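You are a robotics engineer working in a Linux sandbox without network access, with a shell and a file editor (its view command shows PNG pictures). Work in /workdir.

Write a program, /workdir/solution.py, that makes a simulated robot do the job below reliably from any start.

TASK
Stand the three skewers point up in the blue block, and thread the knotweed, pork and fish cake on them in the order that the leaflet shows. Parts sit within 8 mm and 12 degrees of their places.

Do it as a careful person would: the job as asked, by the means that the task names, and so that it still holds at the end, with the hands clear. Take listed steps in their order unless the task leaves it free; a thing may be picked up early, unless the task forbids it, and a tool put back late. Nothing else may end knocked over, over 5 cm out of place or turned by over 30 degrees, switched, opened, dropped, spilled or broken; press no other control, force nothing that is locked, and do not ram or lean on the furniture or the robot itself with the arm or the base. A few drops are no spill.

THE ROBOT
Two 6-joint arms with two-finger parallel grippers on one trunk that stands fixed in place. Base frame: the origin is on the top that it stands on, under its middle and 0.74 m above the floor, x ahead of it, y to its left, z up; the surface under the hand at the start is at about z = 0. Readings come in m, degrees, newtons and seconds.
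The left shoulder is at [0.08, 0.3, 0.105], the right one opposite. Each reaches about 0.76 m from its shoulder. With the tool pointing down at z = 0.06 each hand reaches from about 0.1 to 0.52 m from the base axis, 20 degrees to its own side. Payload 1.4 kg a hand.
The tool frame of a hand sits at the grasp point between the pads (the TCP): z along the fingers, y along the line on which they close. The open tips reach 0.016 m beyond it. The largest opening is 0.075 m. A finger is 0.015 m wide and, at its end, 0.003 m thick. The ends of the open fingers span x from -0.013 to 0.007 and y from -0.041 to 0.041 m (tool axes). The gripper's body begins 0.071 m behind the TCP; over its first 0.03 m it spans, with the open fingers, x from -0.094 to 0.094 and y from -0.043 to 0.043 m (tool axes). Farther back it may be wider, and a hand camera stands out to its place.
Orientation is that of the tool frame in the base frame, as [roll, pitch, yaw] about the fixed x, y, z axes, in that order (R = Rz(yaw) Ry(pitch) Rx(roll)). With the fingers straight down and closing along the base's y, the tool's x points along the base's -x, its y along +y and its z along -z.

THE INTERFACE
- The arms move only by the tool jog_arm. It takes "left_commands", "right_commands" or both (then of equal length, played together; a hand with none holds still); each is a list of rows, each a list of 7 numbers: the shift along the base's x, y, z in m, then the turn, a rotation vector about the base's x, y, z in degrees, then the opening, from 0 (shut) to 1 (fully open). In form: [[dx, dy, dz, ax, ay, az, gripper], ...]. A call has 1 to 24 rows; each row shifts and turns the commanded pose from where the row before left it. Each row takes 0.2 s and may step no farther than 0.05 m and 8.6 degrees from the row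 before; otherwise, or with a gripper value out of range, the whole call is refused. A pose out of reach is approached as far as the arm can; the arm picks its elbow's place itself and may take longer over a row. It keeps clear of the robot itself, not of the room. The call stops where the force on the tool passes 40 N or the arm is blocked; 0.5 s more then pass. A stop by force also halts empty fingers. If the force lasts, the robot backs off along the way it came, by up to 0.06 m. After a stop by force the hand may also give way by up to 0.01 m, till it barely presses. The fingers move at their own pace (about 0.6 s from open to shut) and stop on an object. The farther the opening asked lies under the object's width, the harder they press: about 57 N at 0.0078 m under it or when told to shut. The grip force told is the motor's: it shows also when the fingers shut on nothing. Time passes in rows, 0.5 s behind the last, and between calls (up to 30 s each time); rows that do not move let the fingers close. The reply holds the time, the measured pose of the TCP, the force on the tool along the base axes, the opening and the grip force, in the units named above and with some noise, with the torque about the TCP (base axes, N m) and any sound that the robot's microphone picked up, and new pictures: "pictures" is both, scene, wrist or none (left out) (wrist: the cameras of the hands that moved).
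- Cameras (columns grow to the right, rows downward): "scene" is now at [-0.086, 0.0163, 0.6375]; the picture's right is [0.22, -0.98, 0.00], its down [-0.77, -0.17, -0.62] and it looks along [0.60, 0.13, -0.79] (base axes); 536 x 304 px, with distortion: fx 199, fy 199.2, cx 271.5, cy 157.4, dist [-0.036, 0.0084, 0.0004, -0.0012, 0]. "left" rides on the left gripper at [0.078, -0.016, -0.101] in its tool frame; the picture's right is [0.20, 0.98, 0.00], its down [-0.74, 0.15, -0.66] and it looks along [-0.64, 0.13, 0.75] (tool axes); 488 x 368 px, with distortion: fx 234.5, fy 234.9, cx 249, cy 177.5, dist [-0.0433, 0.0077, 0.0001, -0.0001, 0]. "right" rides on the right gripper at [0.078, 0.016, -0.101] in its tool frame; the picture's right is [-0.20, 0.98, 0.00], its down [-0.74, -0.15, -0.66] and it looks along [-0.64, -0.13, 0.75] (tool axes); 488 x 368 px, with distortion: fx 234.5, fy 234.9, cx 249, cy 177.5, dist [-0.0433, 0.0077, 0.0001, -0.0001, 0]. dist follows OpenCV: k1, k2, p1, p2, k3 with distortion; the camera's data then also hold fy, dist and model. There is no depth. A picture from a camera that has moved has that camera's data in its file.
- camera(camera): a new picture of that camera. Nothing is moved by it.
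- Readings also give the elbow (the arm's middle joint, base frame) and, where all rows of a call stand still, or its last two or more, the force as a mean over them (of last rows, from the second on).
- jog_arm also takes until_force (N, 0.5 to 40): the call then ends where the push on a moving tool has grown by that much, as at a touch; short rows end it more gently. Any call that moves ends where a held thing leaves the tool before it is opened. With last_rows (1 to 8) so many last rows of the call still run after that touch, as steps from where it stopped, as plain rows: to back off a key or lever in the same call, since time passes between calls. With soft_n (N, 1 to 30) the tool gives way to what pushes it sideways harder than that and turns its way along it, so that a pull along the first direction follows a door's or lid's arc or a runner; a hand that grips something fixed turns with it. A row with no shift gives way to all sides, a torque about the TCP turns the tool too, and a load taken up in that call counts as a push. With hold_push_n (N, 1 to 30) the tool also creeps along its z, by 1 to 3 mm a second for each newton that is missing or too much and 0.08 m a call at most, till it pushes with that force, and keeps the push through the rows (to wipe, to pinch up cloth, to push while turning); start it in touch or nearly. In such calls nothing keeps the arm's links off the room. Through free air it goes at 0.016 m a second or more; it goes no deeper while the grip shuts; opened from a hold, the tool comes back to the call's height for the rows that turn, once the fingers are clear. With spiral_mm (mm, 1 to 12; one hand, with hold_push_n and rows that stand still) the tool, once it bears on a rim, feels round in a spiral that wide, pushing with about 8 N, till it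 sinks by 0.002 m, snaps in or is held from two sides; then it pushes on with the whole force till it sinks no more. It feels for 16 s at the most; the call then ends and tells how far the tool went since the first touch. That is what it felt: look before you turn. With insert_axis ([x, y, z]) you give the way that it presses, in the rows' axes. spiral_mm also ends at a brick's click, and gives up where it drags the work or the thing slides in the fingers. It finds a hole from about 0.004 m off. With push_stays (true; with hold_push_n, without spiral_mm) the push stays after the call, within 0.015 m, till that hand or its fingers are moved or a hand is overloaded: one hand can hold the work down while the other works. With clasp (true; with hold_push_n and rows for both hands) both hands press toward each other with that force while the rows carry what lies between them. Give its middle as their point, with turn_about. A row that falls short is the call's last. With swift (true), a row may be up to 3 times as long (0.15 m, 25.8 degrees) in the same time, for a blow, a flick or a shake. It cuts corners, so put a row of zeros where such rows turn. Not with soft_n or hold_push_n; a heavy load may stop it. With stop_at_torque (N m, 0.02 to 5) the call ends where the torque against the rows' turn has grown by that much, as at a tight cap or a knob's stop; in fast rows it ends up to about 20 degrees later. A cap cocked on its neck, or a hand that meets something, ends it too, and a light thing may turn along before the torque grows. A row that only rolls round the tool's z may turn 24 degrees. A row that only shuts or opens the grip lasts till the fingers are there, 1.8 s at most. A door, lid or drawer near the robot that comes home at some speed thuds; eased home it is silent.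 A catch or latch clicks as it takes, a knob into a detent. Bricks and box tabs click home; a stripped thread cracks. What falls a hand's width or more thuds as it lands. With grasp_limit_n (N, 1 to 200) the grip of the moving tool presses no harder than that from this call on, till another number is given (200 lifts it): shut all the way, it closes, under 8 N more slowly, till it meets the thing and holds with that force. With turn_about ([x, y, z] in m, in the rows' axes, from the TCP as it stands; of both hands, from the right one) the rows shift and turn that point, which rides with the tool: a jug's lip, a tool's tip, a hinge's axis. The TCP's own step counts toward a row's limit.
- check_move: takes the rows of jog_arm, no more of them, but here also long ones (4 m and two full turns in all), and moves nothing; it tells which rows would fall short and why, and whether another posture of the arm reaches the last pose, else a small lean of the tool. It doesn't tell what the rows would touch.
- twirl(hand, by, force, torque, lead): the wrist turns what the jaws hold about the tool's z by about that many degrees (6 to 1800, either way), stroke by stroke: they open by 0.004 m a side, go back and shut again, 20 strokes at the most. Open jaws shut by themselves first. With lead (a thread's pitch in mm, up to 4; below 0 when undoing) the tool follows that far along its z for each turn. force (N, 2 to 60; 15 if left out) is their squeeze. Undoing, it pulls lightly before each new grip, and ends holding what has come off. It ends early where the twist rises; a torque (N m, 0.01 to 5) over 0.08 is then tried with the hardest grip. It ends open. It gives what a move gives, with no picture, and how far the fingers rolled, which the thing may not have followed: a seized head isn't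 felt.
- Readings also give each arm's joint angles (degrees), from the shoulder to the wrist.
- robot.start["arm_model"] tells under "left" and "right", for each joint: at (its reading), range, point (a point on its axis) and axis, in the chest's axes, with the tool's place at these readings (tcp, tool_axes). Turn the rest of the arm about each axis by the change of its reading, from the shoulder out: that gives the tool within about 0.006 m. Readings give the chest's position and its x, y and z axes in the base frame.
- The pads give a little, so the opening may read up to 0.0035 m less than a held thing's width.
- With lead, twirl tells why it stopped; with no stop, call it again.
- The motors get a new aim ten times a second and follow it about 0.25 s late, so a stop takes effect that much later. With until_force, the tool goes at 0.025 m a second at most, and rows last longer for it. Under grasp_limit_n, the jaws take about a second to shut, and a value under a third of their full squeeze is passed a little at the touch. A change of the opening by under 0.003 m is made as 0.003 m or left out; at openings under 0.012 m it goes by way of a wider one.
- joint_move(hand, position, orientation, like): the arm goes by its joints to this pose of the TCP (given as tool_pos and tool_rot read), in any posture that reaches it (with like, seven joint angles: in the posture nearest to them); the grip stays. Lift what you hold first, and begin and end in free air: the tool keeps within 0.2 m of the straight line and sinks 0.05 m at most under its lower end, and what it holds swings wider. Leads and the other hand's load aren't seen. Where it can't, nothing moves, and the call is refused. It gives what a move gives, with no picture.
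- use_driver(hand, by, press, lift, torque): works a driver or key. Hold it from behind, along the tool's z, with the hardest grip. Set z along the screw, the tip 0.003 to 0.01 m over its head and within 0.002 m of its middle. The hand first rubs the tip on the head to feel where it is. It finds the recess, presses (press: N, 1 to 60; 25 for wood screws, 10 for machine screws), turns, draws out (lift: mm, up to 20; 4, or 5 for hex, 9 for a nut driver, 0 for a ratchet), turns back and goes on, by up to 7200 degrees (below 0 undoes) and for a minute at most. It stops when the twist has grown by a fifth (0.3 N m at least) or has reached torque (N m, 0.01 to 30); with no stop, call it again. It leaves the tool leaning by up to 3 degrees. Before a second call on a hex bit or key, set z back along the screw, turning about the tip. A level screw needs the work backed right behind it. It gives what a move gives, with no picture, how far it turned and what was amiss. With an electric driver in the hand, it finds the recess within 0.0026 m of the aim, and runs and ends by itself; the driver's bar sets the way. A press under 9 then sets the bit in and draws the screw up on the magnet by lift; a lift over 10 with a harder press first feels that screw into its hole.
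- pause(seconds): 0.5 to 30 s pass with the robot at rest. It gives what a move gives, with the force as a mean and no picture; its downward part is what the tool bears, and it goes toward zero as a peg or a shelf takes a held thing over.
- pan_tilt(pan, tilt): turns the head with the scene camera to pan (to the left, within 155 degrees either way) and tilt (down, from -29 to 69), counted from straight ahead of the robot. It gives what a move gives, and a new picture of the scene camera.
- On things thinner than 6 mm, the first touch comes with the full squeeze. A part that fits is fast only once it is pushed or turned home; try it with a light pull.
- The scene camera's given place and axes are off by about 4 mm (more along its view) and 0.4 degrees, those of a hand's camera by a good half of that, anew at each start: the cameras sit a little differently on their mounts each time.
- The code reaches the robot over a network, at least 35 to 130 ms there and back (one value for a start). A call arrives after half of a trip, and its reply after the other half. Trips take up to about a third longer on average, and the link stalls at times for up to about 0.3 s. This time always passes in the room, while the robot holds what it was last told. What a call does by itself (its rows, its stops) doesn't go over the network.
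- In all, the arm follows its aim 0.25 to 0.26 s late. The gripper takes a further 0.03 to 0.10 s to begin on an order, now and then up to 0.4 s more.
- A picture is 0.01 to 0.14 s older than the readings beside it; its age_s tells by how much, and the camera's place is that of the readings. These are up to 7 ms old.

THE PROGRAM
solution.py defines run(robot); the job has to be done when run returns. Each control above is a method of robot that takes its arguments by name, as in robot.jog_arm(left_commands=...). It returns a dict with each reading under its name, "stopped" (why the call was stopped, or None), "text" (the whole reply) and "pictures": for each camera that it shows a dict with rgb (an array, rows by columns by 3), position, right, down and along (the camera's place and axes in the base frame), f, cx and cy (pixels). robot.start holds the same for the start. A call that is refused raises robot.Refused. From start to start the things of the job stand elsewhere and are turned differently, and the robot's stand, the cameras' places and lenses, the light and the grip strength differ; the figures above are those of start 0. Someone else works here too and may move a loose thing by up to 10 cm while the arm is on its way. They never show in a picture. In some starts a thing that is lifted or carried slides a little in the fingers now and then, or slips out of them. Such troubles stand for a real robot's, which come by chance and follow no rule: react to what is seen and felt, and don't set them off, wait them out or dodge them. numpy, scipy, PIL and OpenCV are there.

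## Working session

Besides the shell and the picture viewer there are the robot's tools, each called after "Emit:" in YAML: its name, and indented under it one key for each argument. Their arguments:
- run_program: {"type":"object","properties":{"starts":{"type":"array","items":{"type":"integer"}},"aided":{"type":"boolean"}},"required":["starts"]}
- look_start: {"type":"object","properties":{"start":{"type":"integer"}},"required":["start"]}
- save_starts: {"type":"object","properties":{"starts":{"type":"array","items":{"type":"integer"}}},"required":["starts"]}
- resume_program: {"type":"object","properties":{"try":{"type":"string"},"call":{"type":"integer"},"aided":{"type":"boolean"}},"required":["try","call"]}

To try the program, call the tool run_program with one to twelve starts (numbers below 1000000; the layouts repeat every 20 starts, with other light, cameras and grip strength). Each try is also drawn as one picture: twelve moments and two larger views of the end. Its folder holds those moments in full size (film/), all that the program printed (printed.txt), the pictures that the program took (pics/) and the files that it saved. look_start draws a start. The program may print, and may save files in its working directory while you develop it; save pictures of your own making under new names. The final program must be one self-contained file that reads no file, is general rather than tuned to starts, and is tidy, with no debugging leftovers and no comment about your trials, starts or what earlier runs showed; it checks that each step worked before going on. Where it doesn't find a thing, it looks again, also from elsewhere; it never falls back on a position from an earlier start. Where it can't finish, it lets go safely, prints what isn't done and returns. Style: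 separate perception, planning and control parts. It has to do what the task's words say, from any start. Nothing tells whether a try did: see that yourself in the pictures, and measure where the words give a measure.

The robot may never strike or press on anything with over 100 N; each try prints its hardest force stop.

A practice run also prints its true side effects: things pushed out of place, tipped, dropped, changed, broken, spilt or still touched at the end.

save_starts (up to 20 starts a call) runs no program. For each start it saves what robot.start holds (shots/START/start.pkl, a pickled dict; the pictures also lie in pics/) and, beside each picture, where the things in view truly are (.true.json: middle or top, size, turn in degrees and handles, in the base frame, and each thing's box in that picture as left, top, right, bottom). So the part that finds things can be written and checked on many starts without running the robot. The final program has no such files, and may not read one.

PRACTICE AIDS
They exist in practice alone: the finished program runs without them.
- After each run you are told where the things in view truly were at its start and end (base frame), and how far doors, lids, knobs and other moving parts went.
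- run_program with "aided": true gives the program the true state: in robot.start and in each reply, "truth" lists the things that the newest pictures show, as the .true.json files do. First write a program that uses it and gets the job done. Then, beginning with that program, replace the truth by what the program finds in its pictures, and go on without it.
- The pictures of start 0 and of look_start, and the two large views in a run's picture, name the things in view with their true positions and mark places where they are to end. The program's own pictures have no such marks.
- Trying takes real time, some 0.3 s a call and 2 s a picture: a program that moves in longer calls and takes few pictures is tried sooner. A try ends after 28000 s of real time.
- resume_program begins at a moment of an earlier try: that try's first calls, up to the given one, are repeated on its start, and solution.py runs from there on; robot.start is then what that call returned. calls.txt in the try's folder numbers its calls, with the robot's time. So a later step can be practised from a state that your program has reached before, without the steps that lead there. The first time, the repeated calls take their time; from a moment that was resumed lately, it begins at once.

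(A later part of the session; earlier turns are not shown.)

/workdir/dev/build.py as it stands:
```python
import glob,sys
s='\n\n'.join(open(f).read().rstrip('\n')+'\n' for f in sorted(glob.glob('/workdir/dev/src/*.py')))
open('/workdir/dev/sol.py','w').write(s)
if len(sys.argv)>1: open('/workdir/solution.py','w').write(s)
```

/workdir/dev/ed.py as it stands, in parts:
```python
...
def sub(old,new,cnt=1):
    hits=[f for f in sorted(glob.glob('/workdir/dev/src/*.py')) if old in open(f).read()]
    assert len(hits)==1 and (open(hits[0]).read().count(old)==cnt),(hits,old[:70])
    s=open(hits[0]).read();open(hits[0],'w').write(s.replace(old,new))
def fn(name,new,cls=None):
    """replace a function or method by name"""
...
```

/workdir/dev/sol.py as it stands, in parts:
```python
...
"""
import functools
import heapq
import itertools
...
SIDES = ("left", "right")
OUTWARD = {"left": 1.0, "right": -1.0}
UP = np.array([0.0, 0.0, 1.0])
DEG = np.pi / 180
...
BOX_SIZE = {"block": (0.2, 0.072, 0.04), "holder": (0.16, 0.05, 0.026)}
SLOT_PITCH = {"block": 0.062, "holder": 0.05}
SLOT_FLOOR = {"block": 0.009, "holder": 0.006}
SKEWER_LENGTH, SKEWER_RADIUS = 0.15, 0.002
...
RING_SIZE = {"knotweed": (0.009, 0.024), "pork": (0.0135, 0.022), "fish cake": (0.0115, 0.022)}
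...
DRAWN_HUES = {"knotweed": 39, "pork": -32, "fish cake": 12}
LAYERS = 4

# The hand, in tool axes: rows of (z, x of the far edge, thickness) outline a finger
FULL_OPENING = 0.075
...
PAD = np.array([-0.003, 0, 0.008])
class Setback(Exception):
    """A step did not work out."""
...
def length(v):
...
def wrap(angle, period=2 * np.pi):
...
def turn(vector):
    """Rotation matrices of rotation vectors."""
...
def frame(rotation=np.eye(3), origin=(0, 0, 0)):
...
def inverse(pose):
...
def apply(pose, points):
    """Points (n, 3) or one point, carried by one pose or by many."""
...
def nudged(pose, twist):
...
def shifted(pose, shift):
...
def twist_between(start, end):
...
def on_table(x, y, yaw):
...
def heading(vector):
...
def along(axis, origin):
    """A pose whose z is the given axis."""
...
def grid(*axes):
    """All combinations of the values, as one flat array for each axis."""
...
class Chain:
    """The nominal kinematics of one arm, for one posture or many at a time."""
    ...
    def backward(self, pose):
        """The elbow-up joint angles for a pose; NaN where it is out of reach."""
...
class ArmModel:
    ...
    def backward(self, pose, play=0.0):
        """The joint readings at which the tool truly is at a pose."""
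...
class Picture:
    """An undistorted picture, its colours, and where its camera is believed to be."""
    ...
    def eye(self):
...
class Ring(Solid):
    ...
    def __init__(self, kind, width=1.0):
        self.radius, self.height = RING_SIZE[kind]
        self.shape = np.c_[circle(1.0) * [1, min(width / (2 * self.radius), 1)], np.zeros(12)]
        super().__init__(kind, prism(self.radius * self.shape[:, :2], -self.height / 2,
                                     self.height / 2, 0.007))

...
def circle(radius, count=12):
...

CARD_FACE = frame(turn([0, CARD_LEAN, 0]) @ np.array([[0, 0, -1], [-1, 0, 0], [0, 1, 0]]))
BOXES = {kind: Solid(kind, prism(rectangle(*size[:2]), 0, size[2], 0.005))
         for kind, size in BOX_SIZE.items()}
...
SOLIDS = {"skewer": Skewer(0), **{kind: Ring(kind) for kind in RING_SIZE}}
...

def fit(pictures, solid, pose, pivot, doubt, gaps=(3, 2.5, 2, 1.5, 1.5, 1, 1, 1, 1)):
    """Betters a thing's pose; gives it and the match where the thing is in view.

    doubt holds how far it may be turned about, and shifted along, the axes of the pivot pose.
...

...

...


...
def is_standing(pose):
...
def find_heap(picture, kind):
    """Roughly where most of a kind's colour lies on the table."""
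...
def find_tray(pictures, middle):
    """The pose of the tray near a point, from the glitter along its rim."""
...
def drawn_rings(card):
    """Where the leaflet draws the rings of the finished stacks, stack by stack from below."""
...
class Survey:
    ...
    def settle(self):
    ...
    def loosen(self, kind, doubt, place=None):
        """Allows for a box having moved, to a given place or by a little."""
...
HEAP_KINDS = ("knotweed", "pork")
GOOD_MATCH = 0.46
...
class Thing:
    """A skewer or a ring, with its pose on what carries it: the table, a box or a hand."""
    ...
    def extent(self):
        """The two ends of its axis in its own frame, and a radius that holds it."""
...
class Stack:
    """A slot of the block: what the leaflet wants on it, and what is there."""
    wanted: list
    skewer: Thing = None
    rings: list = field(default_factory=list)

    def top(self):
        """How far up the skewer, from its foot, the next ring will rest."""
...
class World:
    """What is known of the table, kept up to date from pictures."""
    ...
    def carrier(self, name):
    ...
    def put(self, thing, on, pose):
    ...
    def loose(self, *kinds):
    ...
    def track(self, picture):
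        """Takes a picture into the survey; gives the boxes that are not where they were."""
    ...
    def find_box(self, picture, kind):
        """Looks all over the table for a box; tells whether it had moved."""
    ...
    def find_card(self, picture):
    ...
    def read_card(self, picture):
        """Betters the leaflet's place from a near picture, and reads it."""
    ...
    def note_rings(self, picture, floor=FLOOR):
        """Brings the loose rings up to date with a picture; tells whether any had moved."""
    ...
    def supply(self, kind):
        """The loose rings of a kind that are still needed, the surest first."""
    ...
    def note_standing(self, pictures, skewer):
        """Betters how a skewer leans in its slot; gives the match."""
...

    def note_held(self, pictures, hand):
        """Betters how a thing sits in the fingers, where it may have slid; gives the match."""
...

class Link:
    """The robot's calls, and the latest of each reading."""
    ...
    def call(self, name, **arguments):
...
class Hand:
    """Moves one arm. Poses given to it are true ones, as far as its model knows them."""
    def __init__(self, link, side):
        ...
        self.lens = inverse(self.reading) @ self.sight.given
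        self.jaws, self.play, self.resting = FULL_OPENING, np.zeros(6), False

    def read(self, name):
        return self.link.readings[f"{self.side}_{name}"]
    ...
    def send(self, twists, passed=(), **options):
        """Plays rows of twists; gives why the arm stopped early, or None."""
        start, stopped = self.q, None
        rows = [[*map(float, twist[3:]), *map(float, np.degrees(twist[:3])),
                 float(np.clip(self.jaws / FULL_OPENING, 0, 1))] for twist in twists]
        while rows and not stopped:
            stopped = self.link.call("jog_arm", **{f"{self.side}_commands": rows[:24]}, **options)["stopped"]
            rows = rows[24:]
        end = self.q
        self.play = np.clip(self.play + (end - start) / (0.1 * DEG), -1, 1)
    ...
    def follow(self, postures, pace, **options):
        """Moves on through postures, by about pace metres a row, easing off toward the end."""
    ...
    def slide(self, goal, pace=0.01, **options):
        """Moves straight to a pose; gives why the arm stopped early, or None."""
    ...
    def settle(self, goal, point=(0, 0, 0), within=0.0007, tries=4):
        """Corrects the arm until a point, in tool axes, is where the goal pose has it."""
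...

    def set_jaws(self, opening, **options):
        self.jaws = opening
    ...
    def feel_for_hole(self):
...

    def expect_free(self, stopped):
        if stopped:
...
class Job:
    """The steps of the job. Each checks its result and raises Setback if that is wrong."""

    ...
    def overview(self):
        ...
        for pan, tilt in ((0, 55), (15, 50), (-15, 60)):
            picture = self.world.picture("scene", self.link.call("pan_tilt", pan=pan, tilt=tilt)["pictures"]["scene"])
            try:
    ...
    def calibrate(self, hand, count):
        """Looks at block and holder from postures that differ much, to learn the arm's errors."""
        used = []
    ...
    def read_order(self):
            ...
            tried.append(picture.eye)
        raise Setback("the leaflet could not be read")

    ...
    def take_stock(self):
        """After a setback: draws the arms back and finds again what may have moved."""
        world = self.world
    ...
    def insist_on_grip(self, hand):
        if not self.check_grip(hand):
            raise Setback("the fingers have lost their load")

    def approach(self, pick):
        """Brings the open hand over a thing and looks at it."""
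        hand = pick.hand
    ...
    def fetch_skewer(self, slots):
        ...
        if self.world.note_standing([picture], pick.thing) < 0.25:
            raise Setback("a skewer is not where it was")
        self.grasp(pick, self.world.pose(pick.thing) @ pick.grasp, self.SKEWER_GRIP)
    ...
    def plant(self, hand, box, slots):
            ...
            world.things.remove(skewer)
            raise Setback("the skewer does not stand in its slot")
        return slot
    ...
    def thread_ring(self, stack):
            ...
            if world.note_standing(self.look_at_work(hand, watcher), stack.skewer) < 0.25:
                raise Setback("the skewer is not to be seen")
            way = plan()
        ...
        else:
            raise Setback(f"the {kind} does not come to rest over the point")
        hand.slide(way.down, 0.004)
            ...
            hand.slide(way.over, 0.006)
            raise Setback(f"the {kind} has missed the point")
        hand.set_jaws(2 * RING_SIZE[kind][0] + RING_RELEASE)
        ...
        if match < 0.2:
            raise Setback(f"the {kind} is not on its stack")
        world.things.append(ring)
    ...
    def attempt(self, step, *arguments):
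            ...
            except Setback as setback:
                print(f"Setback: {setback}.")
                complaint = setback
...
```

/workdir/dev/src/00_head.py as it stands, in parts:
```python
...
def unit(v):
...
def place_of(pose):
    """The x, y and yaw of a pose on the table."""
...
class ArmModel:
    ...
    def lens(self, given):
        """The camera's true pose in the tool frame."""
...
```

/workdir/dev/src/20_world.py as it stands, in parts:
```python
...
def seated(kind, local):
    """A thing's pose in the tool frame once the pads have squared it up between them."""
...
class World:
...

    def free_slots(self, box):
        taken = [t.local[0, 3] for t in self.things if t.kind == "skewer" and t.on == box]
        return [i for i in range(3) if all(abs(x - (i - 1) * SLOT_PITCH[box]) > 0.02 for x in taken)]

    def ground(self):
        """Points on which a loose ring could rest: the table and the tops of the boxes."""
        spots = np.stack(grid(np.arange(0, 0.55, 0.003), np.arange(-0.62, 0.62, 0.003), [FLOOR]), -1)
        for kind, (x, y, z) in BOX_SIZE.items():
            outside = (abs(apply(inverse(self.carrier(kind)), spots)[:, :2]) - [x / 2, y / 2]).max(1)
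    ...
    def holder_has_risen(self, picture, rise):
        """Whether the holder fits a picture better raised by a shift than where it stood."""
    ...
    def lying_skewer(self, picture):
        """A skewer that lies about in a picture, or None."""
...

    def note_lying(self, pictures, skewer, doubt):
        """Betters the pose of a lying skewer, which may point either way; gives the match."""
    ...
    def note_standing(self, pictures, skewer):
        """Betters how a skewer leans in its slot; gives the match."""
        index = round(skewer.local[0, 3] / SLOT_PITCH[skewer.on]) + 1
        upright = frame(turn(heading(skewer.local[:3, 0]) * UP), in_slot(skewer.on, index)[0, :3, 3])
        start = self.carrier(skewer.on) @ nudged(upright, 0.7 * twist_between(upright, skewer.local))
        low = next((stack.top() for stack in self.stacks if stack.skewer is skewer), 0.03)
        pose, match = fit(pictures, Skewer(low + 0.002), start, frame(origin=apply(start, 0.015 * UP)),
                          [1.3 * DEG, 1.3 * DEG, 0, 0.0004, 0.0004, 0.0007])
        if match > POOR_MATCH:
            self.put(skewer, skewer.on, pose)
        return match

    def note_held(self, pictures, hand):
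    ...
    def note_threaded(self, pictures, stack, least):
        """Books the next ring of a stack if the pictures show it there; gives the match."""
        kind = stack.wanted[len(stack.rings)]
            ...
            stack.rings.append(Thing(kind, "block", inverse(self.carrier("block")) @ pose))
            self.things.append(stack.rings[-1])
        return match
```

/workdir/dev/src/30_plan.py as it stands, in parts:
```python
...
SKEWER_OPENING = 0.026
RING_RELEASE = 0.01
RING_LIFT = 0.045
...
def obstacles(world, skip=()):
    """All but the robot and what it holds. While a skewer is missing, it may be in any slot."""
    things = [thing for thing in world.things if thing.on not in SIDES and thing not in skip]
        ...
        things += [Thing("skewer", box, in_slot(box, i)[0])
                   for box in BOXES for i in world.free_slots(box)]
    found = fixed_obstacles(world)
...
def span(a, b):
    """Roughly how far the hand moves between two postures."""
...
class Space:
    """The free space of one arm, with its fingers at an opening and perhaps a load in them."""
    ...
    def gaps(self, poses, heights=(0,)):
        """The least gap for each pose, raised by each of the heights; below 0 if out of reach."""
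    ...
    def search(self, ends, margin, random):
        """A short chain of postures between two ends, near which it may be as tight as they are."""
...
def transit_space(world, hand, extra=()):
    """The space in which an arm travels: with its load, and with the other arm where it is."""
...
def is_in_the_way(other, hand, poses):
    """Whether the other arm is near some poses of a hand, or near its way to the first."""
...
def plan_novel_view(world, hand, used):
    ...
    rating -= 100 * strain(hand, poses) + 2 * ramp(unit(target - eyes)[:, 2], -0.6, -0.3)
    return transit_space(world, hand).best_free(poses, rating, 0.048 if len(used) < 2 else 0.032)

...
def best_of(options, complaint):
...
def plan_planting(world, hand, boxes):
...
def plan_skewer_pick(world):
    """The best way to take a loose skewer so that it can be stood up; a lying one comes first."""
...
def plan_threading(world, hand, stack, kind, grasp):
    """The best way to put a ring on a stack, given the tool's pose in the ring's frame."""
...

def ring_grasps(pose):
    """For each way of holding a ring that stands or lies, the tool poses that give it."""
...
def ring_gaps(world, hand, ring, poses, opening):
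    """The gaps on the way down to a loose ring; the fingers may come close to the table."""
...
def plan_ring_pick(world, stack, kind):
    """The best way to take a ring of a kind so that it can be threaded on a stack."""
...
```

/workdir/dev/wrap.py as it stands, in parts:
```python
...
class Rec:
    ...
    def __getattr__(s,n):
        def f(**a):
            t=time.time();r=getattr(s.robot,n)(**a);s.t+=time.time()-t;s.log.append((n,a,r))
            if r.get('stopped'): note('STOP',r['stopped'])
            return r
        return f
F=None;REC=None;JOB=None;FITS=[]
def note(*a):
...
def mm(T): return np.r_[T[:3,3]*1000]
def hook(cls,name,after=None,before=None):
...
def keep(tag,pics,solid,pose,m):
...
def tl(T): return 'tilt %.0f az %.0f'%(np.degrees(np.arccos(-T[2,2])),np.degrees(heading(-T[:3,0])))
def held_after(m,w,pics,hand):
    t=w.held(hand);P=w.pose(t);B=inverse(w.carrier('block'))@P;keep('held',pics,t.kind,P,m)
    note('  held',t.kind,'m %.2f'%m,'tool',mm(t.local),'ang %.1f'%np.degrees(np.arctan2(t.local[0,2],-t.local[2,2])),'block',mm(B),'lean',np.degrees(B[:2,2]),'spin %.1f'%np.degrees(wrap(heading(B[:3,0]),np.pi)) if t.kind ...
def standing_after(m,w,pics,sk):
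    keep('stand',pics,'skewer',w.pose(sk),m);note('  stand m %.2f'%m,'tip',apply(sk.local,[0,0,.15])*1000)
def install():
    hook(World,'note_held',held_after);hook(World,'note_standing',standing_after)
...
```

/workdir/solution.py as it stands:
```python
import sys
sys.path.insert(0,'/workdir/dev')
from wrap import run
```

```bash
cd /workdir; cat > /tmp/e2.py <<'E'
import sys; sys.path.insert(0,'/workdir/dev')
from ed import *
sub("import functools\n","import contextlib\nimport functools\n")
# world
sub('''    rings: list = field(default_factory=list)
''','''    rings: list = field(default_factory=list)
    unsure: bool = False
''')
sub('''    """A slot of the block: what the leaflet wants on it, and what is there."""''',
'''    """A slot of the block: what the leaflet wants on it, and what is there.

    It is unsure while one more ring may have got on to it unseen.
    """''')
fn('in_slot','''
def in_slot(box, index):
    """The two poses on a box that a skewer can have in a slot."""
    quarter = np.pi / 2 * (box == "holder")
    spots = on_table((index - 1) * SLOT_PITCH[box], 0, quarter + np.array([0, np.pi]))
    return shifted(spots, UP * SLOT_FLOOR[box])


def slot_of(skewer):
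    return round(skewer.local[0, 3] / SLOT_PITCH[skewer.on]) + 1


def upright(skewer):
    """The pose on its box of a standing skewer, without its lean."""
    return max(in_slot(skewer.on, slot_of(skewer)), key=lambda pose: pose[:3, 0] @ skewer.local[:3, 0])
''')
fn('free_slots','''
    def free_slots(self, box):
        taken = [slot_of(t) for t in self.things if t.kind == "skewer" and t.on == box]
        return [slot for slot in range(SKEWERS) if slot not in taken]

    def lacks_skewer(self):
        return sum(thing.kind == "skewer" for thing in self.things) < SKEWERS
''','World')
sub("LAYERS = 4\n","SKEWERS, LAYERS = 3, 4\n")
fn('note_lying','''
    def note_lying(self, pictures, skewer):
        """Books a lying skewer, which may point either way, if the pictures show it."""
        middle = frame(origin=UP * SKEWER_LENGTH / 2)
        centre, solid = skewer.local @ middle, SOLIDS["skewer"]
        doubt = np.array([8 * DEG, 2 * DEG, 10 * DEG, 0.002, 0.008, 0.008])
        fits = []
        for spin in (0, np.pi):
            pose = centre @ frame(turn([0, spin, 0])) @ inverse(middle)
            pose = fit(pictures, solid, pose, centre, doubt, (6, 5, 4, 3, 3, 2, 2))[0]
            fits.append(fit(pictures, solid, pose, centre, 0.3 * doubt))
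        skewer.local, match = max(fits, key=lambda entry: entry[1])
        if match > GOOD_MATCH:
            self.things.append(skewer)
        return match > GOOD_MATCH
''','World')
sub('''        index = round(skewer.local[0, 3] / SLOT_PITCH[skewer.on]) + 1
        upright = frame(turn(heading(skewer.local[:3, 0]) * UP), in_slot(skewer.on, index)[0, :3, 3])
        start = self.carrier(skewer.on) @ nudged(upright, 0.7 * twist_between(upright, skewer.local))
''','''        lean = twist_between(upright(skewer), skewer.local)
        start = self.carrier(skewer.on) @ nudged(upright(skewer), 0.7 * lean)
''')
sub('''    def note_held(self, pictures, hand):''','''    def note_planted(self, pictures, box, local):
        """Books a skewer in a slot if the pictures show it there."""
        skewer = Thing("skewer", box, local)
        if self.note_standing(pictures, skewer) < GOOD_MATCH:
            return False
        self.things.append(skewer)
        if box == "block":
            self.stacks[slot_of(skewer)].skewer = skewer
        return True

    def note_held(self, pictures, hand):''')
sub('''        if match > POOR_MATCH:
            self.put(thing, hand.side, pose)
        return match
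''','''        thing.match = match
        if match > POOR_MATCH:
            self.put(thing, hand.side, pose)
        return match
''')
sub('''        """Books the next ring of a stack if the pictures show it there; gives the match."""''','''        """Books the next ring of a stack if the pictures show it there with some least match."""''')
sub('''            self.things.append(stack.rings[-1])
        return match
''','''            self.things.append(stack.rings[-1])
            stack.unsure = False
        return match > least
''')
sub("0.048 if len(used) < 2 else 0.032","hand.margin + 0.006")
# hand
sub('''        self.jaws, self.play, self.resting = FULL_OPENING, np.zeros(6), False
''','''        self.jaws, self.play, self.resting = FULL_OPENING, np.zeros(6), False
        self.margin, self.shunned = WIDE_MARGIN, []
''')
sub('''        while rows and not stopped:
            stopped = self.link.call("jog_arm", **{f"{self.side}_commands": rows[:24]}, **options)["stopped"]
            rows = rows[24:]
''','''        while rows and not stopped and not short:
            reply = self.link.call("jog_arm", **{f"{self.side}_commands": rows[:24]}, **options)
            stopped, short, rows = reply["stopped"], "out of reach" in reply["text"], rows[24:]
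''')
sub("start, stopped = self.q, None","start, stopped, short = self.q, None, False")
fn('set_jaws','''
    @contextlib.contextmanager
    def returning_to(self, pose):
        """However the work in a tight place ends, the hand goes straight back out of it."""
        try:
            yield
        finally:
            self.slide(pose, 0.007)
            self.settle(pose, within=0.005, tries=2)

    def set_jaws(self, opening, **options):
        self.jaws = opening
        self.send(np.zeros((2, 6)), **options)

    def grip(self, kind):
        opening, force = GRIPS[kind]
        self.set_jaws(opening, grasp_limit_n=force)

    def has_hold(self, kind):
        if kind == "skewer":
            return 0.001 < self.opening < 2 * SKEWER_RADIUS + 0.003
        return self.read("grasp_force") > 0.8 and self.opening < 2 * RING_SIZE[kind][0] + 0.002
''','Hand')
fn('expect_free','','Hand')
sub('''class Link:''','''# The opening to ask for and the greatest force: food is squeezed just enough to carry it
GRIPS = {"skewer": (0, 200), "knotweed": (0.0163, 6), "pork": (0.022, 6), "fish cake": (0.0207, 6)}

# How far an arm keeps from things on its way, before and after its errors are known
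WIDE_MARGIN, MARGIN = 0.043, 0.025


class Link:''')
E
python3 /tmp/e2.py
cat > dev/src/50_job.py <<'E'
class Job:
    """The steps of the job. Each checks its result and raises Setback if that is wrong."""

    ATTEMPTS = 8

    def __init__(self, robot):
        self.link = Link(robot)
        self.hands = {side: Hand(self.link, side) for side in SIDES}
        self.world = World(self.hands)
        self.scene, self.trays_checked, self.lost_at = None, False, np.zeros(3)

    # Travelling

    def travel(self, hand, pose):
        """Takes an arm to a pose by a free route, and checks that it has got there."""
        goal = hand.model.backward(pose)
        try:
            for _ in range(2):
                route = transit_space(self.world, hand).route(hand.q, goal, hand.margin)
                stopped = hand.follow(route, 0.025)
                if stopped:
                    raise Setback(f"the {hand.side} arm has stopped: {stopped}")
                if span(hand.q, goal) < 0.015:
                    return
            raise Setback(f"the {hand.side} arm does not get to its goal")
        except Setback:
            hand.shunned.append(goal)
            raise

    def take_post(self, hand, plan, *arguments):
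        """Travels to the pose that a plan gives, and plans anew if the arm cannot get there."""
        for _ in range(2):
            with contextlib.suppress(Setback):
                return self.travel(hand, plan(self.world, hand, *arguments))
            self.check_grip(hand)
        return self.travel(hand, plan(self.world, hand, *arguments))

    def rest(self, *hands):
        for hand in sorted(hands, key=lambda hand: -hand.pose[2, 3]):
            if not hand.resting:
                self.take_post(hand, plan_rest)
                hand.resting = True

    def advance(self, hand, poses):
        """Travels to the first of some poses, with the other arm clear of all of them."""
        other = self.world.other(hand)
        if is_in_the_way(other, hand, poses):
            self.rest(other)
        self.travel(hand, poses[0])

    # Looking

    def shoot(self, hand):
        reply = self.link.call("camera", camera=hand.side)
        return self.world.picture(hand.side, reply["pictures"][hand.side])

    def look(self, hand, touching=False):
        """A picture that has been taken into the survey. An arm that touches is bent by that."""
        picture = self.shoot(hand)
        picture.jitter = JITTER * (8 if touching else 1)
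        astray = self.world.track(picture)
        self.world.survey.settle()
        if astray:
            raise Setback(f"the {astray[0]} is not where it was")
        return picture

    def aim(self, hand, plan, *arguments):
        """Takes an empty hand's camera to a viewpoint, the fingers wide out of its sight."""
        if hand.jaws < FULL_OPENING:
            hand.set_jaws(FULL_OPENING)
        self.take_post(hand, plan, *arguments)

    def view(self, points, distance, direction, earlier=(), side=None):
        """A picture of some points, from another place than the earlier ones."""
        hand = self.hands[side or ("left" if points[:, 1].mean() > 0 else "right")]
        self.rest(self.world.other(hand))
        self.aim(hand, plan_view, points, distance, direction, [picture.eye for picture in earlier])
        return self.look(hand)

    def view_from_both_sides(self, points, across):
        """A picture by each hand, looking down at a slant along a level direction."""
        toward_left = across * np.sign(across[1] or 1)
        return [self.view(points, 0.24, -OUTWARD[side] * toward_left - 0.7 * UP, side=side)
                for side in SIDES]

    def sweep(self):
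        """Pictures of the whole table, twice over, beginning where a thing was last lost."""
        spots = np.stack(grid([0.15, 0.33], np.linspace(-0.5, 0.5, 7), [0]), -1)
        spots = spots[np.argsort(length(spots - self.lost_at))]
        for direction, spot in itertools.product(((0.25, 0, -1), (-0.3, 0.5, -1)), spots):
            with contextlib.suppress(Setback):
                yield self.view(spot + disc(0.09), 0.27, direction)

    # Taking stock

    def overview(self):
        """Finds the large things with the head's camera; tells whether a box had moved."""
        world = self.world
        for pan, tilt in ((0, 55), (20, 50), (-20, 60)):
            reply = self.link.call("pan_tilt", pan=pan, tilt=tilt)
            self.scene = world.picture("scene", reply["pictures"]["scene"])
            with contextlib.suppress(Setback):
                world.find_card(self.scene)
                moved = [world.find_box(self.scene, kind) for kind in BOXES]
                world.track(self.scene)
                return any(moved)
        raise Setback("the leaflet, the block and the holder are not all in sight")

    def calibrate(self, hand, count):
        """Looks at block and holder from postures that differ much, to learn the arm's errors."""
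        self.rest(self.world.other(hand))
        used, misfits = [], 0
        while len(used) < count:
            self.aim(hand, plan_novel_view, used)
            if self.world.track(self.shoot(hand)):
                hand.shunned.append(hand.q)
                misfits += 1
            else:
                used.append(hand.q)
            if misfits > 1:
                raise Setback("the block or the holder is not where it was")
            if len(used) > 1:
                hand.margin = MARGIN

    def read_order(self):
        world, pictures = self.world, []
        for side in SIDES[::-1] * 2:
            facing = -(world.card @ CARD_FACE)[:3, 2]
            pictures.append(self.view(drawn_rings(world.card), 0.25, facing, pictures, side))
            order = world.read_card(pictures[-1])
            if order:
                runs_left = world.carrier("block")[1, 0] > 0
                world.stacks = [Stack(wanted) for wanted in (order[::-1] if runs_left else order)]
                return
        raise Setback("the leaflet could not be read")

    def scan_trays(self):
        """Finds the trays, and the rings in and around them."""
        world = self.world
        for kind in HEAP_KINDS:
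            known = [place_of(world.trays[kind])] if kind in world.trays else []
            middle = world.trays[kind][:3, 3] if known else find_heap(self.scene, kind)
            pictures = []
            for shift in (0.02, -0.02):
                pictures.append(self.view(middle + disc(0.07) + (shift, 0, 0), 0.27, (0.25, 0, -1)))
                world.note_rings(pictures[-1])
                near = [ring.local[:3, 3] for ring in world.loose(*RING_SIZE)
                        if length(ring.local[:3, 3] - middle) < 0.13]
                middle = np.mean(near, 0) if len(near) > 2 else middle
            world.trays[kind] = find_tray(pictures, known + [(*middle[:2], np.pi / 2)])
        self.trays_checked = True

    def take_stock(self):
        """After a setback: draws the arms back and finds again what may have moved."""
        self.trays_checked = False
        for hand in self.hands.values():
            self.check_grip(hand)
        self.rest(*self.hands.values())
        if self.overview():
            for hand in self.hands.values():
                if not self.world.held(hand):
                    self.calibrate(hand, 1)

    # Taking and carrying

    def holding(self):
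        return next((hand for hand in self.hands.values() if self.world.held(hand)), None)

    def strike_off(self, thing):
        """Takes a thing out of the books until it is seen again."""
        self.lost_at = self.world.pose(thing)[:3, 3]
        self.world.things.remove(thing)

    def check_grip(self, hand):
        thing = self.world.held(hand)
        if thing and not hand.has_hold(thing.kind):
            self.strike_off(thing)

    def insist_on_grip(self, hand):
        self.check_grip(hand)
        if not self.world.held(hand):
            raise Setback("the fingers have lost their load")

    def approach(self, pick):
        """Brings the open hand over a thing and looks at it."""
        goal = self.world.pose(pick.thing) @ pick.grasp
        pick.hand.set_jaws(pick.opening)
        self.advance(pick.hand, np.array([shifted(goal, UP * pick.lift), goal]))
        return self.look(pick.hand)

    @contextlib.contextmanager
    def grasping(self, pick, goal):
        """Goes down and grips a thing; lifts it afterward."""
        hand, thing = pick.hand, pick.thing
        hand.settle(shifted(goal, UP * (pick.lift - 0.012)))
        with hand.returning_to(shifted(goal, UP * pick.lift)):
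            hand.slide(goal, 0.008)
            hand.settle(goal, PAD, 0.001, 2)
            if length(apply(hand.pose, PAD) - apply(goal, PAD)) > 0.0045:
                raise Setback(f"the fingers do not get down to the {thing.kind}")
            hand.grip(thing.kind)
            if not hand.has_hold(thing.kind):
                hand.set_jaws(pick.opening)
                self.strike_off(thing)
                raise Setback(f"the fingers have missed the {thing.kind}")
            thing.seat = seated(thing.kind, inverse(hand.pose) @ self.world.pose(thing))
            thing.on, thing.local, thing.source = hand.side, thing.seat, hand.pose
            yield
        self.insist_on_grip(hand)

    def put_back(self, hand):
        """Sets a thing down where it was taken."""
        thing = self.world.held(hand)
        above = shifted(thing.source, UP * RING_LIFT)
        self.advance(hand, np.array([above, thing.source]))
        with hand.returning_to(above):
            hand.slide(shifted(thing.source, 0.002 * UP), 0.005, until_force=8)
            hand.set_jaws(hand.opening + RING_RELEASE)
            self.strike_off(thing)

    def bring(self, hand, poses, points):
        """Carries a thing to the first of some poses, and posts the other hand to watch there."""
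        self.advance(hand, poses)
        self.aim(self.world.other(hand), plan_watch, poses[1:], points)

    def look_at_work(self, hand, touching=False):
        """Sees with both cameras how a thing sits in the fingers; gives the pictures."""
        self.insist_on_grip(hand)
        thing = self.world.held(hand)
        pictures, seat = [self.look(hand, touching), self.look(self.world.other(hand))], thing.seat
        if self.world.note_held(pictures, hand) < POOR_MATCH:
            raise Setback(f"the {thing.kind} is not to be seen in the fingers")
        if length(twist_between(seat, thing.seat)[:3]) > 10 * DEG:
            raise Setback(f"the {thing.kind} has turned in the fingers")
        return pictures

    # The skewers

    def find_skewer(self):
        """Looks for a missing skewer in the slots, and then all over the table."""
        world = self.world
        for box in filter(world.free_slots, BOXES):
            corners = np.stack(grid([-0.06, 0.06], [0], [0.04, 0.15]), -1)
            pose = world.carrier(box)
            pictures = self.view_from_both_sides(apply(pose, corners), pose[:3, 1])
            if any(world.note_planted(pictures, box, in_slot(box, slot)[0])
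                   for slot in world.free_slots(box)):
                return
        for picture in self.sweep():
            skewer = world.lying_skewer(picture)
            if skewer:
                ends = apply(skewer.local, skewer.extent()[0])
                across = np.cross(skewer.local[:3, 2], UP)
                if world.note_lying([picture, *self.view_from_both_sides(ends, across)], skewer):
                    return
        raise Setback("a skewer is missing")

    def fetch_skewer(self):
        world = self.world
        pick = plan_skewer_pick(world)
        hand, skewer, picture = pick.hand, pick.thing, self.approach(pick)
        home = upright(skewer) if skewer.on == "holder" else None
        if home is not None and world.note_standing([picture], skewer) < GOOD_MATCH:
            self.strike_off(skewer)
            raise Setback("a skewer is not where it was")
        with self.grasping(pick, world.pose(skewer) @ pick.grasp):
            if home is not None:
                self.draw_out(hand, home)
        return hand

    def draw_out(self, hand, home):
        """Rights a gripped skewer in its slot, and draws it out without the holder."""
        world, skewer = self.world, self.world.held(hand)
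        righted = world.carrier("holder") @ home @ inverse(skewer.seat)
        hand.slide(shifted(righted, 0.003 * UP))
        hand.slide(shifted(righted, 0.026 * UP), 0.004)
        risen = world.holder_has_risen(self.shoot(hand), 0.022 * UP)
        world.survey.loosen("holder", [0.002, 0.002, 1.5 * DEG])
        if risen:
            hand.slide(righted, 0.003)
            hand.set_jaws(SKEWER_OPENING)
            skewer.on, skewer.local = "holder", home
            raise Setback("the holder comes up with the skewer")

    def plant(self, hand, plan):
        """Stands the held skewer in a slot."""
        world, skewer = self.world, self.world.held(hand)
        full = BOX_SIZE[plan.box][2] - SLOT_FLOOR[plan.box]

        def mouth():
            return shifted(world.carrier(plan.box) @ plan.local, UP * full)

        def tool_at(height):
            return shifted(mouth(), UP * height) @ inverse(skewer.local)

        def foot():
            return apply(inverse(mouth()), world.pose(skewer)[:3, 3])

        def align():
            for height in (0.008, 0.004, 0.004, 0.004, 0.004):
                self.look_at_work(hand)
                if length(foot()[:2]) < 0.0007 and foot()[2] < 0.006:
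                    break
                hand.settle(tool_at(height), skewer.local[:3, 3], 0.0004)

        def depth_reached():
            world.survey.loosen(plan.box, [0.0005, 0.0005, 0.3 * DEG])
            self.look_at_work(hand, touching=True)
            return -foot()[2]

        def sinks_to(depth):
            hand.slide(shifted(hand.pose, -UP * (foot()[2] + depth)), 0.003)
            reached = depth_reached()
            if reached < 0.002 and depth < 0.01:
                hand.feel_for_hole()
                reached = depth_reached()
            return reached > depth - 0.006

        self.bring(hand, np.array([tool_at(height) for height in (0.025, 0.01, -full)]),
                   apply(mouth(), np.outer([0.002, 0.015, 0.03, 0.06], UP)))
        for _ in range(5):
            align()
            with hand.returning_to(tool_at(0.012)):
                if sinks_to(0.007) and sinks_to(0.017) and sinks_to(full + 0.002):
                    hand.set_jaws(SKEWER_OPENING)
                    self.strike_off(skewer)
                    break
        else:
            raise Setback("the skewer does not go into its slot")
        hand.slide(shifted(hand.pose, UP * (SKEWER_LENGTH + 0.045 - hand.pose[2, 3])))
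        pictures = [self.look(eye) for eye in self.hands.values()]
        if not world.note_planted(pictures, plan.box, plan.local):
            raise Setback("the skewer does not stand in its slot")

    def stand_skewer(self):
        world = self.world
        if world.lacks_skewer() and not self.holding():
            self.find_skewer()
        if world.free_slots("block"):
            hand = self.holding() or self.fetch_skewer()
            plan = self.plan_or_put_back(hand, plan_planting, BOXES)
            self.plant(hand, plan)
            if plan.box != "block":
                raise Setback("the skewer needs another grip")

    def plan_or_put_back(self, hand, plan, *arguments):
        try:
            return plan(self.world, hand, *arguments)
        except Setback:
            self.put_back(hand)
            raise

    # The rings

    def find_ring(self, kind):
        """Makes sure that a loose ring of a kind is known, if need be by a search."""
        if not self.trays_checked:
            self.scan_trays()
        pictures = self.sweep()
        while not self.world.supply(kind):
            picture = next(pictures, None)
            if picture is None:
                raise Setback(f"a piece of {kind} is missing")
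            self.world.note_rings(picture)

    def fetch_ring(self, stack, kind):
        world = self.world
        self.find_ring(kind)
        for _ in range(4):
            pick = plan_ring_pick(world, stack, kind)
            ring, planned = pick.thing, pick.thing.local
            world.note_rings(self.approach(pick))
            if ring not in world.loose(kind):
                break
            goal = adjust_ring_pick(world, pick, planned)
            if goal is not None:
                with self.grasping(pick, goal):
                    return pick.hand
        raise Setback(f"the {kind} is not as it was")

    def holds_next_ring(self, stack):
        """Takes a close look whether a ring that was let go or lost is on its stack."""
        points = apply(self.world.pose(stack.skewer), disc(0.015) + UP * (stack.top() + 0.011))
        pictures = self.view_from_both_sides(points, self.world.carrier("block")[:3, 1])
        stack.unsure = False
        return self.world.note_threaded(pictures, stack, 0.4)

    def thread_ring(self, stack):
        world, kind = self.world, stack.wanted[len(stack.rings)]
        if stack.unsure and not self.holding() and self.holds_next_ring(stack):
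            return
        hand = self.holding() or self.fetch_ring(stack, kind)
        ring, radius = world.held(hand), RING_SIZE[kind][0]
        way = self.plan_or_put_back(hand, plan_held_threading, stack)

        def tool_at(local, above=0.0):
            held = frame(ring.seat[:3, :3], ring.local[:3, 3])
            return shifted(world.pose(stack.skewer) @ local @ inverse(held), UP * above)

        def middle():
            return apply(inverse(world.pose(stack.skewer)), world.pose(ring)[:3, 3])

        points = np.vstack([way.over[:3, 3] + disc(radius)[::2] - 0.008 * UP,
                            np.outer(SKEWER_LENGTH - np.array([0, 0.005, 0.015, 0.025]), UP)])
        stack.unsure = True
        self.bring(hand, np.array([tool_at(way.over, 0.012), tool_at(way.over), tool_at(way.down)]),
                   apply(world.pose(stack.skewer), points))
        hand.slide(tool_at(way.over))
        for allowed in (0.0013, 0.0013, 0.0015, 0.0018, 0.0022, 0.0025):
            if world.note_standing(self.look_at_work(hand), stack.skewer) < POOR_MATCH:
                raise Setback("the skewer is not to be seen")
            if length(middle()[:2]) < allowed:
                break
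            hand.settle(tool_at(way.over), ring.local[:3, 3])
        else:
            raise Setback(f"the {kind} does not come to rest over the point")
        with hand.returning_to(tool_at(way.over, 0.012)):
            hand.slide(tool_at(way.down), 0.004)
            self.look_at_work(hand)
            if length(middle()[:2]) > 0.007 or middle()[2] > SKEWER_LENGTH - 0.005:
                raise Setback(f"the {kind} has missed the point")
            hand.set_jaws(2 * radius + RING_RELEASE)
            self.strike_off(ring)
        pictures = [self.look(eye) for eye in self.hands.values()]
        if not world.note_threaded(pictures, stack, 0.4) and not self.holds_next_ring(stack):
            raise Setback(f"the {kind} is not on its stack")

    # The whole job

    def attempt(self, step, *arguments):
        """Tries a step until it works, each time with other postures than those that failed."""
        for hand in self.hands.values():
            hand.shunned.clear()
        for attempt in range(self.ATTEMPTS):
            try:
                if attempt:
                    self.take_stock()
                return step(*arguments)
            except Setback as setback:
                print(f"Setback: {setback}.")
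                for hand in self.hands.values():
                    hand.shunned += [] if hand.resting else [hand.q]
        raise Setback("a step has failed too often")

    def carry_out(self):
        world, hands = self.world, self.hands.values()
        self.overview()
        world.things = [Thing("skewer", "holder", in_slot("holder", i)[0]) for i in range(SKEWERS)]
        self.attempt(self.take_stock)
        for hand in hands:
            self.attempt(self.calibrate, hand, 6)
        self.attempt(self.read_order)
        self.attempt(self.scan_trays)
        while world.free_slots("block"):
            self.attempt(self.stand_skewer)
        for _, stack in itertools.product(range(LAYERS), world.stacks):
            self.attempt(self.thread_ring, stack)
        self.attempt(self.rest, *hands)

    def give_up(self):
        """Sets down what is held, draws back and tells what is left to do."""
        world, hand = self.world, self.holding()
        with contextlib.suppress(Setback):
            if hand and world.held(hand).kind == "skewer":
                self.plant(hand, plan_planting(world, hand, ["holder"]))
        with contextlib.suppress(Setback):
            if self.holding():
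                self.put_back(hand)
        with contextlib.suppress(Setback):
            if world.things:
                self.rest(*self.hands.values())
        missing = [kind for stack in world.stacks for kind in stack.wanted[len(stack.rings):]]
        print(f"Not done: {len(world.free_slots('block'))} skewers are not in the block; not threaded:",
              ", ".join(missing) if world.stacks else "all")


def run(robot):
    job = Job(robot)
    try:
        job.carry_out()
        print("Done.")
    except Setback as setback:
        print(f"Giving up: {setback}.")
        job.give_up()
E
cat > /tmp/e3.py <<'E'
import sys; sys.path.insert(0,'/workdir/dev')
from ed import *
sub('''CARD_FACE = frame(turn''','''def disc(radius):
    """Points round the origin on a level."""
    return np.c_[circle(radius), np.zeros(12)]


CARD_FACE = frame(turn''')
sub("self.shape = np.c_[circle(1.0) * [1, min(width / (2 * self.radius), 1)], np.zeros(12)]","self.shape = disc(1.0) * [1, min(width / (2 * self.radius), 1), 1]")
sub('''def ring_grasps(pose):''','''def plan_held_threading(world, hand, stack):
    ring = world.held(hand)
    options = [plan_threading(world, hand, stack, ring.kind, inverse(ring.seat))]
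    return best_of(options if ring.match > POOR_MATCH else [],
                   f"the {ring.kind} cannot be threaded as it is held")


def ring_grasps(pose):''')
s=open('/workdir/dev/src/30_plan.py').read()
s+='''

def adjust_ring_pick(world, pick, planned):
    """The tool's pose for a ring that was seen anew; None if it calls for another plan."""
    seen = pick.thing.local
    swing = 0 if is_standing(seen) else wrap(heading(seen[:3, 2]) - heading(planned[:3, 2]), np.pi)
    shift = (seen - planned)[:3, 3]
    goal = nudged(planned, np.r_[swing * UP, shift]) @ pick.grasp
    alike = is_standing(seen) == is_standing(planned) and abs(swing) < 20 * DEG
    free = ring_gaps(world, pick.hand, pick.thing, goal[None], pick.opening)[0] > -0.0015
    return goal if alike and free else None
'''
open('/workdir/dev/src/30_plan.py','w').write(s)
E
python3 /tmp/e3.py; python3 dev/build.py; python3 -c "
import sys;sys.path.insert(0,'dev');import sol"; python3 -m pyflakes dev/sol.py 2>&1 | head
```

```text
python3.13: No module named pyflakes
```

```bash
cd /workdir; cat > /tmp/e4.py <<'E'
import sys; sys.path.insert(0,'/workdir/dev')
from ed import *
sub('''        hand = self.hands[side or ("left" if points[:, 1].mean() > 0 else "right")]
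''','''        eye = points.mean(0) - distance * unit(direction)
        hand = self.hands[side or ("left" if eye[1] > 0 else "right")]
''')
fn('view_from_both_sides','''
    def view_from_both_sides(self, points, across):
        """Two pictures that look down at a slant, with and against a level direction."""
        first = self.view(points, 0.24, across - 0.7 * UP)
        return [first, self.view(points, 0.24, -across - 0.7 * UP, [first])]
''','Job')
E
python3 /tmp/e4.py; python3 dev/build.py
python3 - <<'E'
s=open('/workdir/dev/wrap.py').read()
a=s.index("def install():");b=s.index("def run(robot):")
s=s[:a]+'''def rings(w): return ' '.join(f'{t.kind[0]}{"S" if abs(t.local[2,2])>.7 else "L"}{t.local[0,3]*1000:.0f},{t.local[1,3]*1000:.0f}:{t.match*100:.0f}' for t in w.loose(*RING_SIZE))
LAST=[None]
def install():
    hook(World,'note_held',held_after);hook(World,'note_standing',standing_after)
    of=sol.fit
    def fit(*a,**k):
        LAST[0]=of(*a,**k);return LAST[0]
    sol.fit=fit
    hook(World,'note_threaded',lambda r,w,pics,st,least:(keep('stack',pics,st.wanted[len(st.rings)-bool(r)],*LAST[0]),note('  stack',r,'m %.2f'%LAST[0][1],mm(inverse(w.carrier('block'))@LAST[0][0]))))
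    hook(World,'note_lying',lambda r,w,pics,sk:(keep('lying',pics,'skewer',sk.local,LAST[0][1]),note('  lying',r,mm(sk.local),sk.local[:3,2]*100)))
    hook(World,'holder_has_risen',lambda r,w,p,x:note('  risen',r,'m %.2f'%LAST[0][1]))
    hook(Job,'scan_trays',lambda r,j:note('  rings',rings(j.world)))
    hook(Job,'find_skewer',before=lambda j:note('FIND SKEWER'))
    hook(Job,'put_back',before=lambda j,h:note('PUT BACK'))
    hook(Job,'holds_next_ring',before=lambda j,h:note('INSPECT'))
    hook(World,'read_card',lambda r,w,p:note('card',r and [''.join(k[0] for k in s) for s in r]))
    hook(Survey,'add',lambda r,s,p,h:r and note('  astray',p.camera,r))
    hook(Job,'approach',before=lambda j,p:note('PICK',p.hand.side,p.thing.kind,mm(j.world.pose(p.thing)),tl(j.world.pose(p.thing)@p.grasp),'rating %.4f'%p.rating,'open',round(p.opening,3),'m %.2f'%p.thing.match))
    hook(Hand,'grip',lambda r,h,k:note('  grasped',h.opening,h.read('grasp_force')))
    hook(Job,'bring',lambda r,j,h,poses,pts:note('  watcher',mm(j.world.other(h).pose),tl(j.world.other(h).pose),'dist %.0f'%(1000*length(apply(j.world.other(h).pose,j.world.other(h).lens[:3,3])-pts.mean(0))),'worker',tl(poses[0]),'down to %.0f'%(poses[-1][2,3]*1000)))
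    hook(Job,'take_stock',before=lambda j:note('TAKE STOCK'))
    hook(Hand,'feel_for_hole',before=lambda h:note('  SPIRAL'))
    hook(Job,'__init__',lambda r,j,robot:globals().update(JOB=j))
    def pr(*a): note('PRINT',*a);print(f'[{len(REC.log)}]',*a)
    sol.print=pr
'''+s[b:]
s=s.replace("""if r.get('stopped'): note('STOP',r['stopped'])""","""if r.get('stopped'): note('STOP',r['stopped'])
            for l in r.get('text','').split('\\n'):
                if 'out of reach' in l or 'sound' in l or 'heard' in l: note('TEXT',l[:200])""")
s=s.replace("'op',hand.opening)","'op',hand.opening,hand.read('grasp_force'))")
open('/workdir/dev/wrap.py','w').write(s)
E
python3 -c "
import json;d=json.load(open('shots/0/pics/000_scene.true.json'))
for t in d['things']: print({k:v for k,v in t.items() if k!='box'})" | cut -c1-200 | sed -n '1,7p;14,30p'
```

```text
{'name': 'blue skewer block', 'centre': [0.259, -0.026, 0.02], 'size': [0.2, 0.072, 0.04], 'yaw': 24.0, 'tilt': 0, 'foot_top_z': [0.0, 0.04]}
{'name': 'bamboo skewer', 'centre': [0.28, 0.093, 0.081], 'size': [0.01, 0.004, 0.15], 'yaw': -90.0, 'tilt': 2, 'foot_top_z': [0.006, 0.156]}
{'name': 'bamboo skewer', 'centre': [0.33, 0.092, 0.081], 'size': [0.01, 0.004, 0.15], 'yaw': -90.0, 'tilt': 2, 'foot_top_z': [0.006, 0.156]}
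{'name': 'bamboo skewer', 'centre': [0.38, 0.092, 0.081], 'size': [0.01, 0.004, 0.15], 'yaw': -90.0, 'tilt': 2, 'foot_top_z': [0.006, 0.156]}
{'name': 'pork roll', 'centre': [0.283, -0.243, 0.012], 'size': [0.027, 0.027, 0.022], 'yaw': -85.0, 'tilt': 0, 'foot_top_z': [0.001, 0.023]}
{'name': 'knotweed ring', 'centre': [0.267, 0.317, 0.013], 'size': [0.018, 0.018, 0.024], 'yaw': -81.0, 'tilt': 0, 'foot_top_z': [0.001, 0.025]}
{'name': 'pork roll', 'centre': [0.288, -0.295, 0.012], 'size': [0.027, 0.027, 0.022], 'yaw': -85.0, 'tilt': 0, 'foot_top_z': [0.001, 0.023]}
{'name': 'knotweed ring', 'centre': [0.338, 0.276, 0.013], 'size': [0.018, 0.018, 0.024], 'yaw': -81.0, 'tilt': 0, 'foot_top_z': [0.001, 0.025]}
{'name': 'fish cake ring', 'centre': [0.334, -0.303, 0.012], 'size': [0.023, 0.023, 0.022], 'yaw': 174.0, 'tilt': 0, 'foot_top_z': [0.001, 0.023]}
{'name': 'knotweed ring', 'centre': [0.309, 0.249, 0.01], 'size': [0.018, 0.018, 0.024], 'yaw': 167.0, 'tilt': 90, 'foot_top_z': [0.001, 0.019]}
```

```bash
cd /workdir; cat > dev/dry.py <<'E'
"""Kinematic dry run of the planning on saved starts: perception is stubbed with the truth."""
import sys,os,pickle,json,time,traceback
os.environ['OPENBLAS_NUM_THREADS']='1'
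sys.path.insert(0,'/workdir/dev')
import wrap,sol
from sol import *
class Fake:
    class Refused(Exception): pass
    def __init__(s,S):
        s.start=pickle.load(open(f'/workdir/shots/{S}/start.pkl','rb'));s.r=dict(s.start)
        s.truth={}
        for c in ('scene','left','right'):
            for t in json.load(open(f'/workdir/shots/{S}/pics/000_{c}.true.json'))['things']: s.truth[t['name'],tuple(t['centre'])]=t
        s.ch={k:Chain(s.start['arm_model'][k],s.start['chest position']) for k in SIDES};s.rows=0
        s.lens={k:inverse(s.tool(k))@Picture(k,s.start['pictures'][k]).given for k in SIDES}
    def tool(s,k): return frame(Rotation.from_euler('xyz',s.r[k+'_tool_rot'],degrees=True).as_matrix(),s.r[k+'_tool_pos'])
    def jog_arm(s,**a):
        k=next(k for k in SIDES if k+'_commands' in a);T=s.tool(k)
        for row in a[k+'_commands']:
            assert length(np.array(row[:3]))<.05 and length(np.array(row[3:6]))<8.6,row
            T=nudged(T,np.r_[np.radians(row[3:6]),row[:3]]);s.rows+=1
        q=s.ch[k].backward(T);o=row[6]*.075
        if not np.isfinite(q).all(): return dict(s.r,stopped=None,text='out of reach')
        s.r.update({k+'_tool_pos':T[:3,3],k+'_tool_rot':Rotation.from_matrix(T[:3,:3]).as_euler('xyz',degrees=True),k+'_joint angles':np.insert(np.degrees(q),2,0),k+'_opening':max(o,.0025),k+'_grasp_force':4*(o<.023)})
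        return dict(s.r,stopped=None,text='')
    def camera(s,camera):
        P=s.tool(camera)@s.lens[camera];d=dict(s.start['pictures'][camera],position=P[:3,3],right=P[:3,0],down=P[:3,1],along=P[:3,2])
        return dict(pictures={camera:d},stopped=None,text='')
    def pan_tilt(s,**a): return dict(pictures=s.start['pictures'],stopped=None,text='')
FK=None
def stub():
    ot=World.track;oo=Job.overview
    def overview(j):
        if j.world.card is None: oo(j)
        return False
    Job.overview=overview
    World.track=lambda w,p:ot(w,p) if p.camera=='scene' else []
    sol.fit=lambda pics,solid,pose,*a:(pose,.8)
    World.holder_has_risen=lambda *a:False
    World.read_card=lambda w,p:[['pork','knotweed']*2,['knotweed','fish cake','knotweed','pork'],['fish cake','knotweed']*2]
    def note_rings(w,p):
        if not hasattr(w,'got'):
            w.got=1
            for t in FK.truth.values():
                k=next((k for k in RING_SIZE if t['name'].startswith(k)),None)
                if k:
                    y=np.radians(t['yaw'])
                    w.things.append(Thing(k,'table',frame(origin=t['centre']) if t['tilt']<45 else along([np.cos(y),np.sin(y),0],t['centre']),.7))
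    World.note_rings=note_rings
    sol.find_tray=lambda pics,g:on_table(*g[-1])
def dry(S,out,tweak=None):
    global FK
    FK=Fake(S);wrap.F=out;wrap.REC=wrap.Rec(FK);t=time.process_time()
    if tweak: tweak(FK)
    try: sol.run(wrap.REC)
    except Exception: print(traceback.format_exc()[-1200:])
    print(S,'cpu %.0f calls %d rows %d'%(time.process_time()-t,len(wrap.REC.log),FK.rows),flush=True)
if __name__=='__main__':
    stub();wrap.install();wrap.keep=lambda *a:0
    for S in map(int,sys.argv[1:]): dry(S,open(f'/workdir/tmp/dry{S}.txt','w'))
E
timeout 550 python3 dev/dry.py 4 2>&1 | tail -20; grep -E "PICK|watcher" tmp/dry4.txt | cut -c1-150 | head -40
```

```text
Traceback (most recent call last):
  File "/workdir/dev/dry.py", line 59, in <module>
    stub();wrap.install();wrap.keep=lambda *a:0
           ^^^^^^^^^^^^
AttributeError: 'function' object has no attribute 'install'grep: tmp/dry4.txt: No such file or directory
```

```bash
cd /workdir; sed -i 's/^from sol import \*$/from sol import *\nimport wrap/' dev/dry.py; timeout 550 python3 dev/dry.py 4 2>&1 | tail -20; grep -E "PICK|watcher" tmp/dry4.txt | cut -c1-150 | head -40
```

```text
[88] Setback: there is no free place for the right hand.
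[90] Setback: there is no free place for the right hand.
[92] Setback: there is no free place for the right hand.
[94] Setback: there is no free place for the right hand.
[96] Setback: there is no free place for the right hand.
[98] Setback: there is no free place for the right hand.
[100] Setback: there is no free place for the right hand.
[102] Setback: there is no free place for the right hand.
[102] Giving up: a step has failed too often.
[128] Not done: 2 skewers are not in the block; not threaded: pork, knotweed, pork, knotweed, knotweed, fish cake, knotweed, pork, fish cake, knotweed, fish cake, knotweed
4 cpu 17 calls 128 rows 911
[42] PICK left skewer [335.7  37.6   6. ] tilt 25 az 7 rating 0.0286 open 0.026 m 1.00
[54]   watcher [ 240.  -290.6  171.3] tilt 30 az 110 dist 330 worker tilt 25 az -85 down to 118
[76] PICK left skewer [286.1  44.2   6. ] tilt 25 az -23 rating 0.0305 open 0.026 m 1.00
[104]   watcher [285.7 -86.1 142.3] tilt 50 az 17 dist 270 worker tilt 25 az -23 down to 115
```

```bash
cd /workdir; cat > /tmp/d1.py <<'E'
import sys; sys.path.insert(0,'/workdir/dev')
import dry,sol
from dry import *
stub();wrap.install();wrap.keep=lambda *a:0
ob=Space.best_free
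def bf(s,poses,rating,margin):
    try: return ob(s,poses,rating,margin)
    except Setback:
        g=s.gaps(poses);print(len(poses),np.sort(g)[-5:]*1000,np.isnan(g).sum())
        w=wrap.JOB.world;L=w.hands['left'];print('left q',np.degrees(L.q),L.pose[:3,3]*1000,wrap.tl(L.pose))
        best=poses[np.argsort(-g)[:3]]
        for b in best: print(b[:3,3]*1000,wrap.tl(b),[ (i,round(Space(s.hand,[o],.075).gaps(b[None])[0]*1000)) for i,o in enumerate(s.obstacles) if Space(s.hand,[o],.075).gaps(b[None])[0]<.03])
        raise SystemExit
Space.best_free=bf
dry(4,open('/dev/null','w'))
E
python3 /tmp/d1.py
```

```text
1669 [-0.1 -0.1 -0.  -0.  -0. ] 0
left q [ 71.5  24.2  63.4  72.9  72.9 -40.7] [ 173.6 -102.8  173.7] tilt 25 az -115
[ 140.2 -118.4  110. ] tilt 10 az -0 [(1, 13), (29, 0), (30, -27), (31, -53), (32, -7), (33, -35), (35, -15), (36, -19), (37, -18), (38, -54), (39, -6), (40, -37), (42, -28), (43, -33), (44, 1), (45, -56), (46, -15), (47, -42), (49, -31), (50, -60)]
[ 188.2 -161.9   78.6] tilt 70 az 90 [(0, 16), (6, 28), (12, 25), (13, 0), (17, 25), (29, 25), (37, 30), (38, 25), (44, 20), (45, -3)]
[ 200.7 -150.3   52.4] tilt 60 az 105 [(0, 13), (6, 0), (12, 16), (13, 14), (17, -10), (29, 3), (30, 23), (37, 17), (38, 28), (44, 15), (45, -7)]
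```

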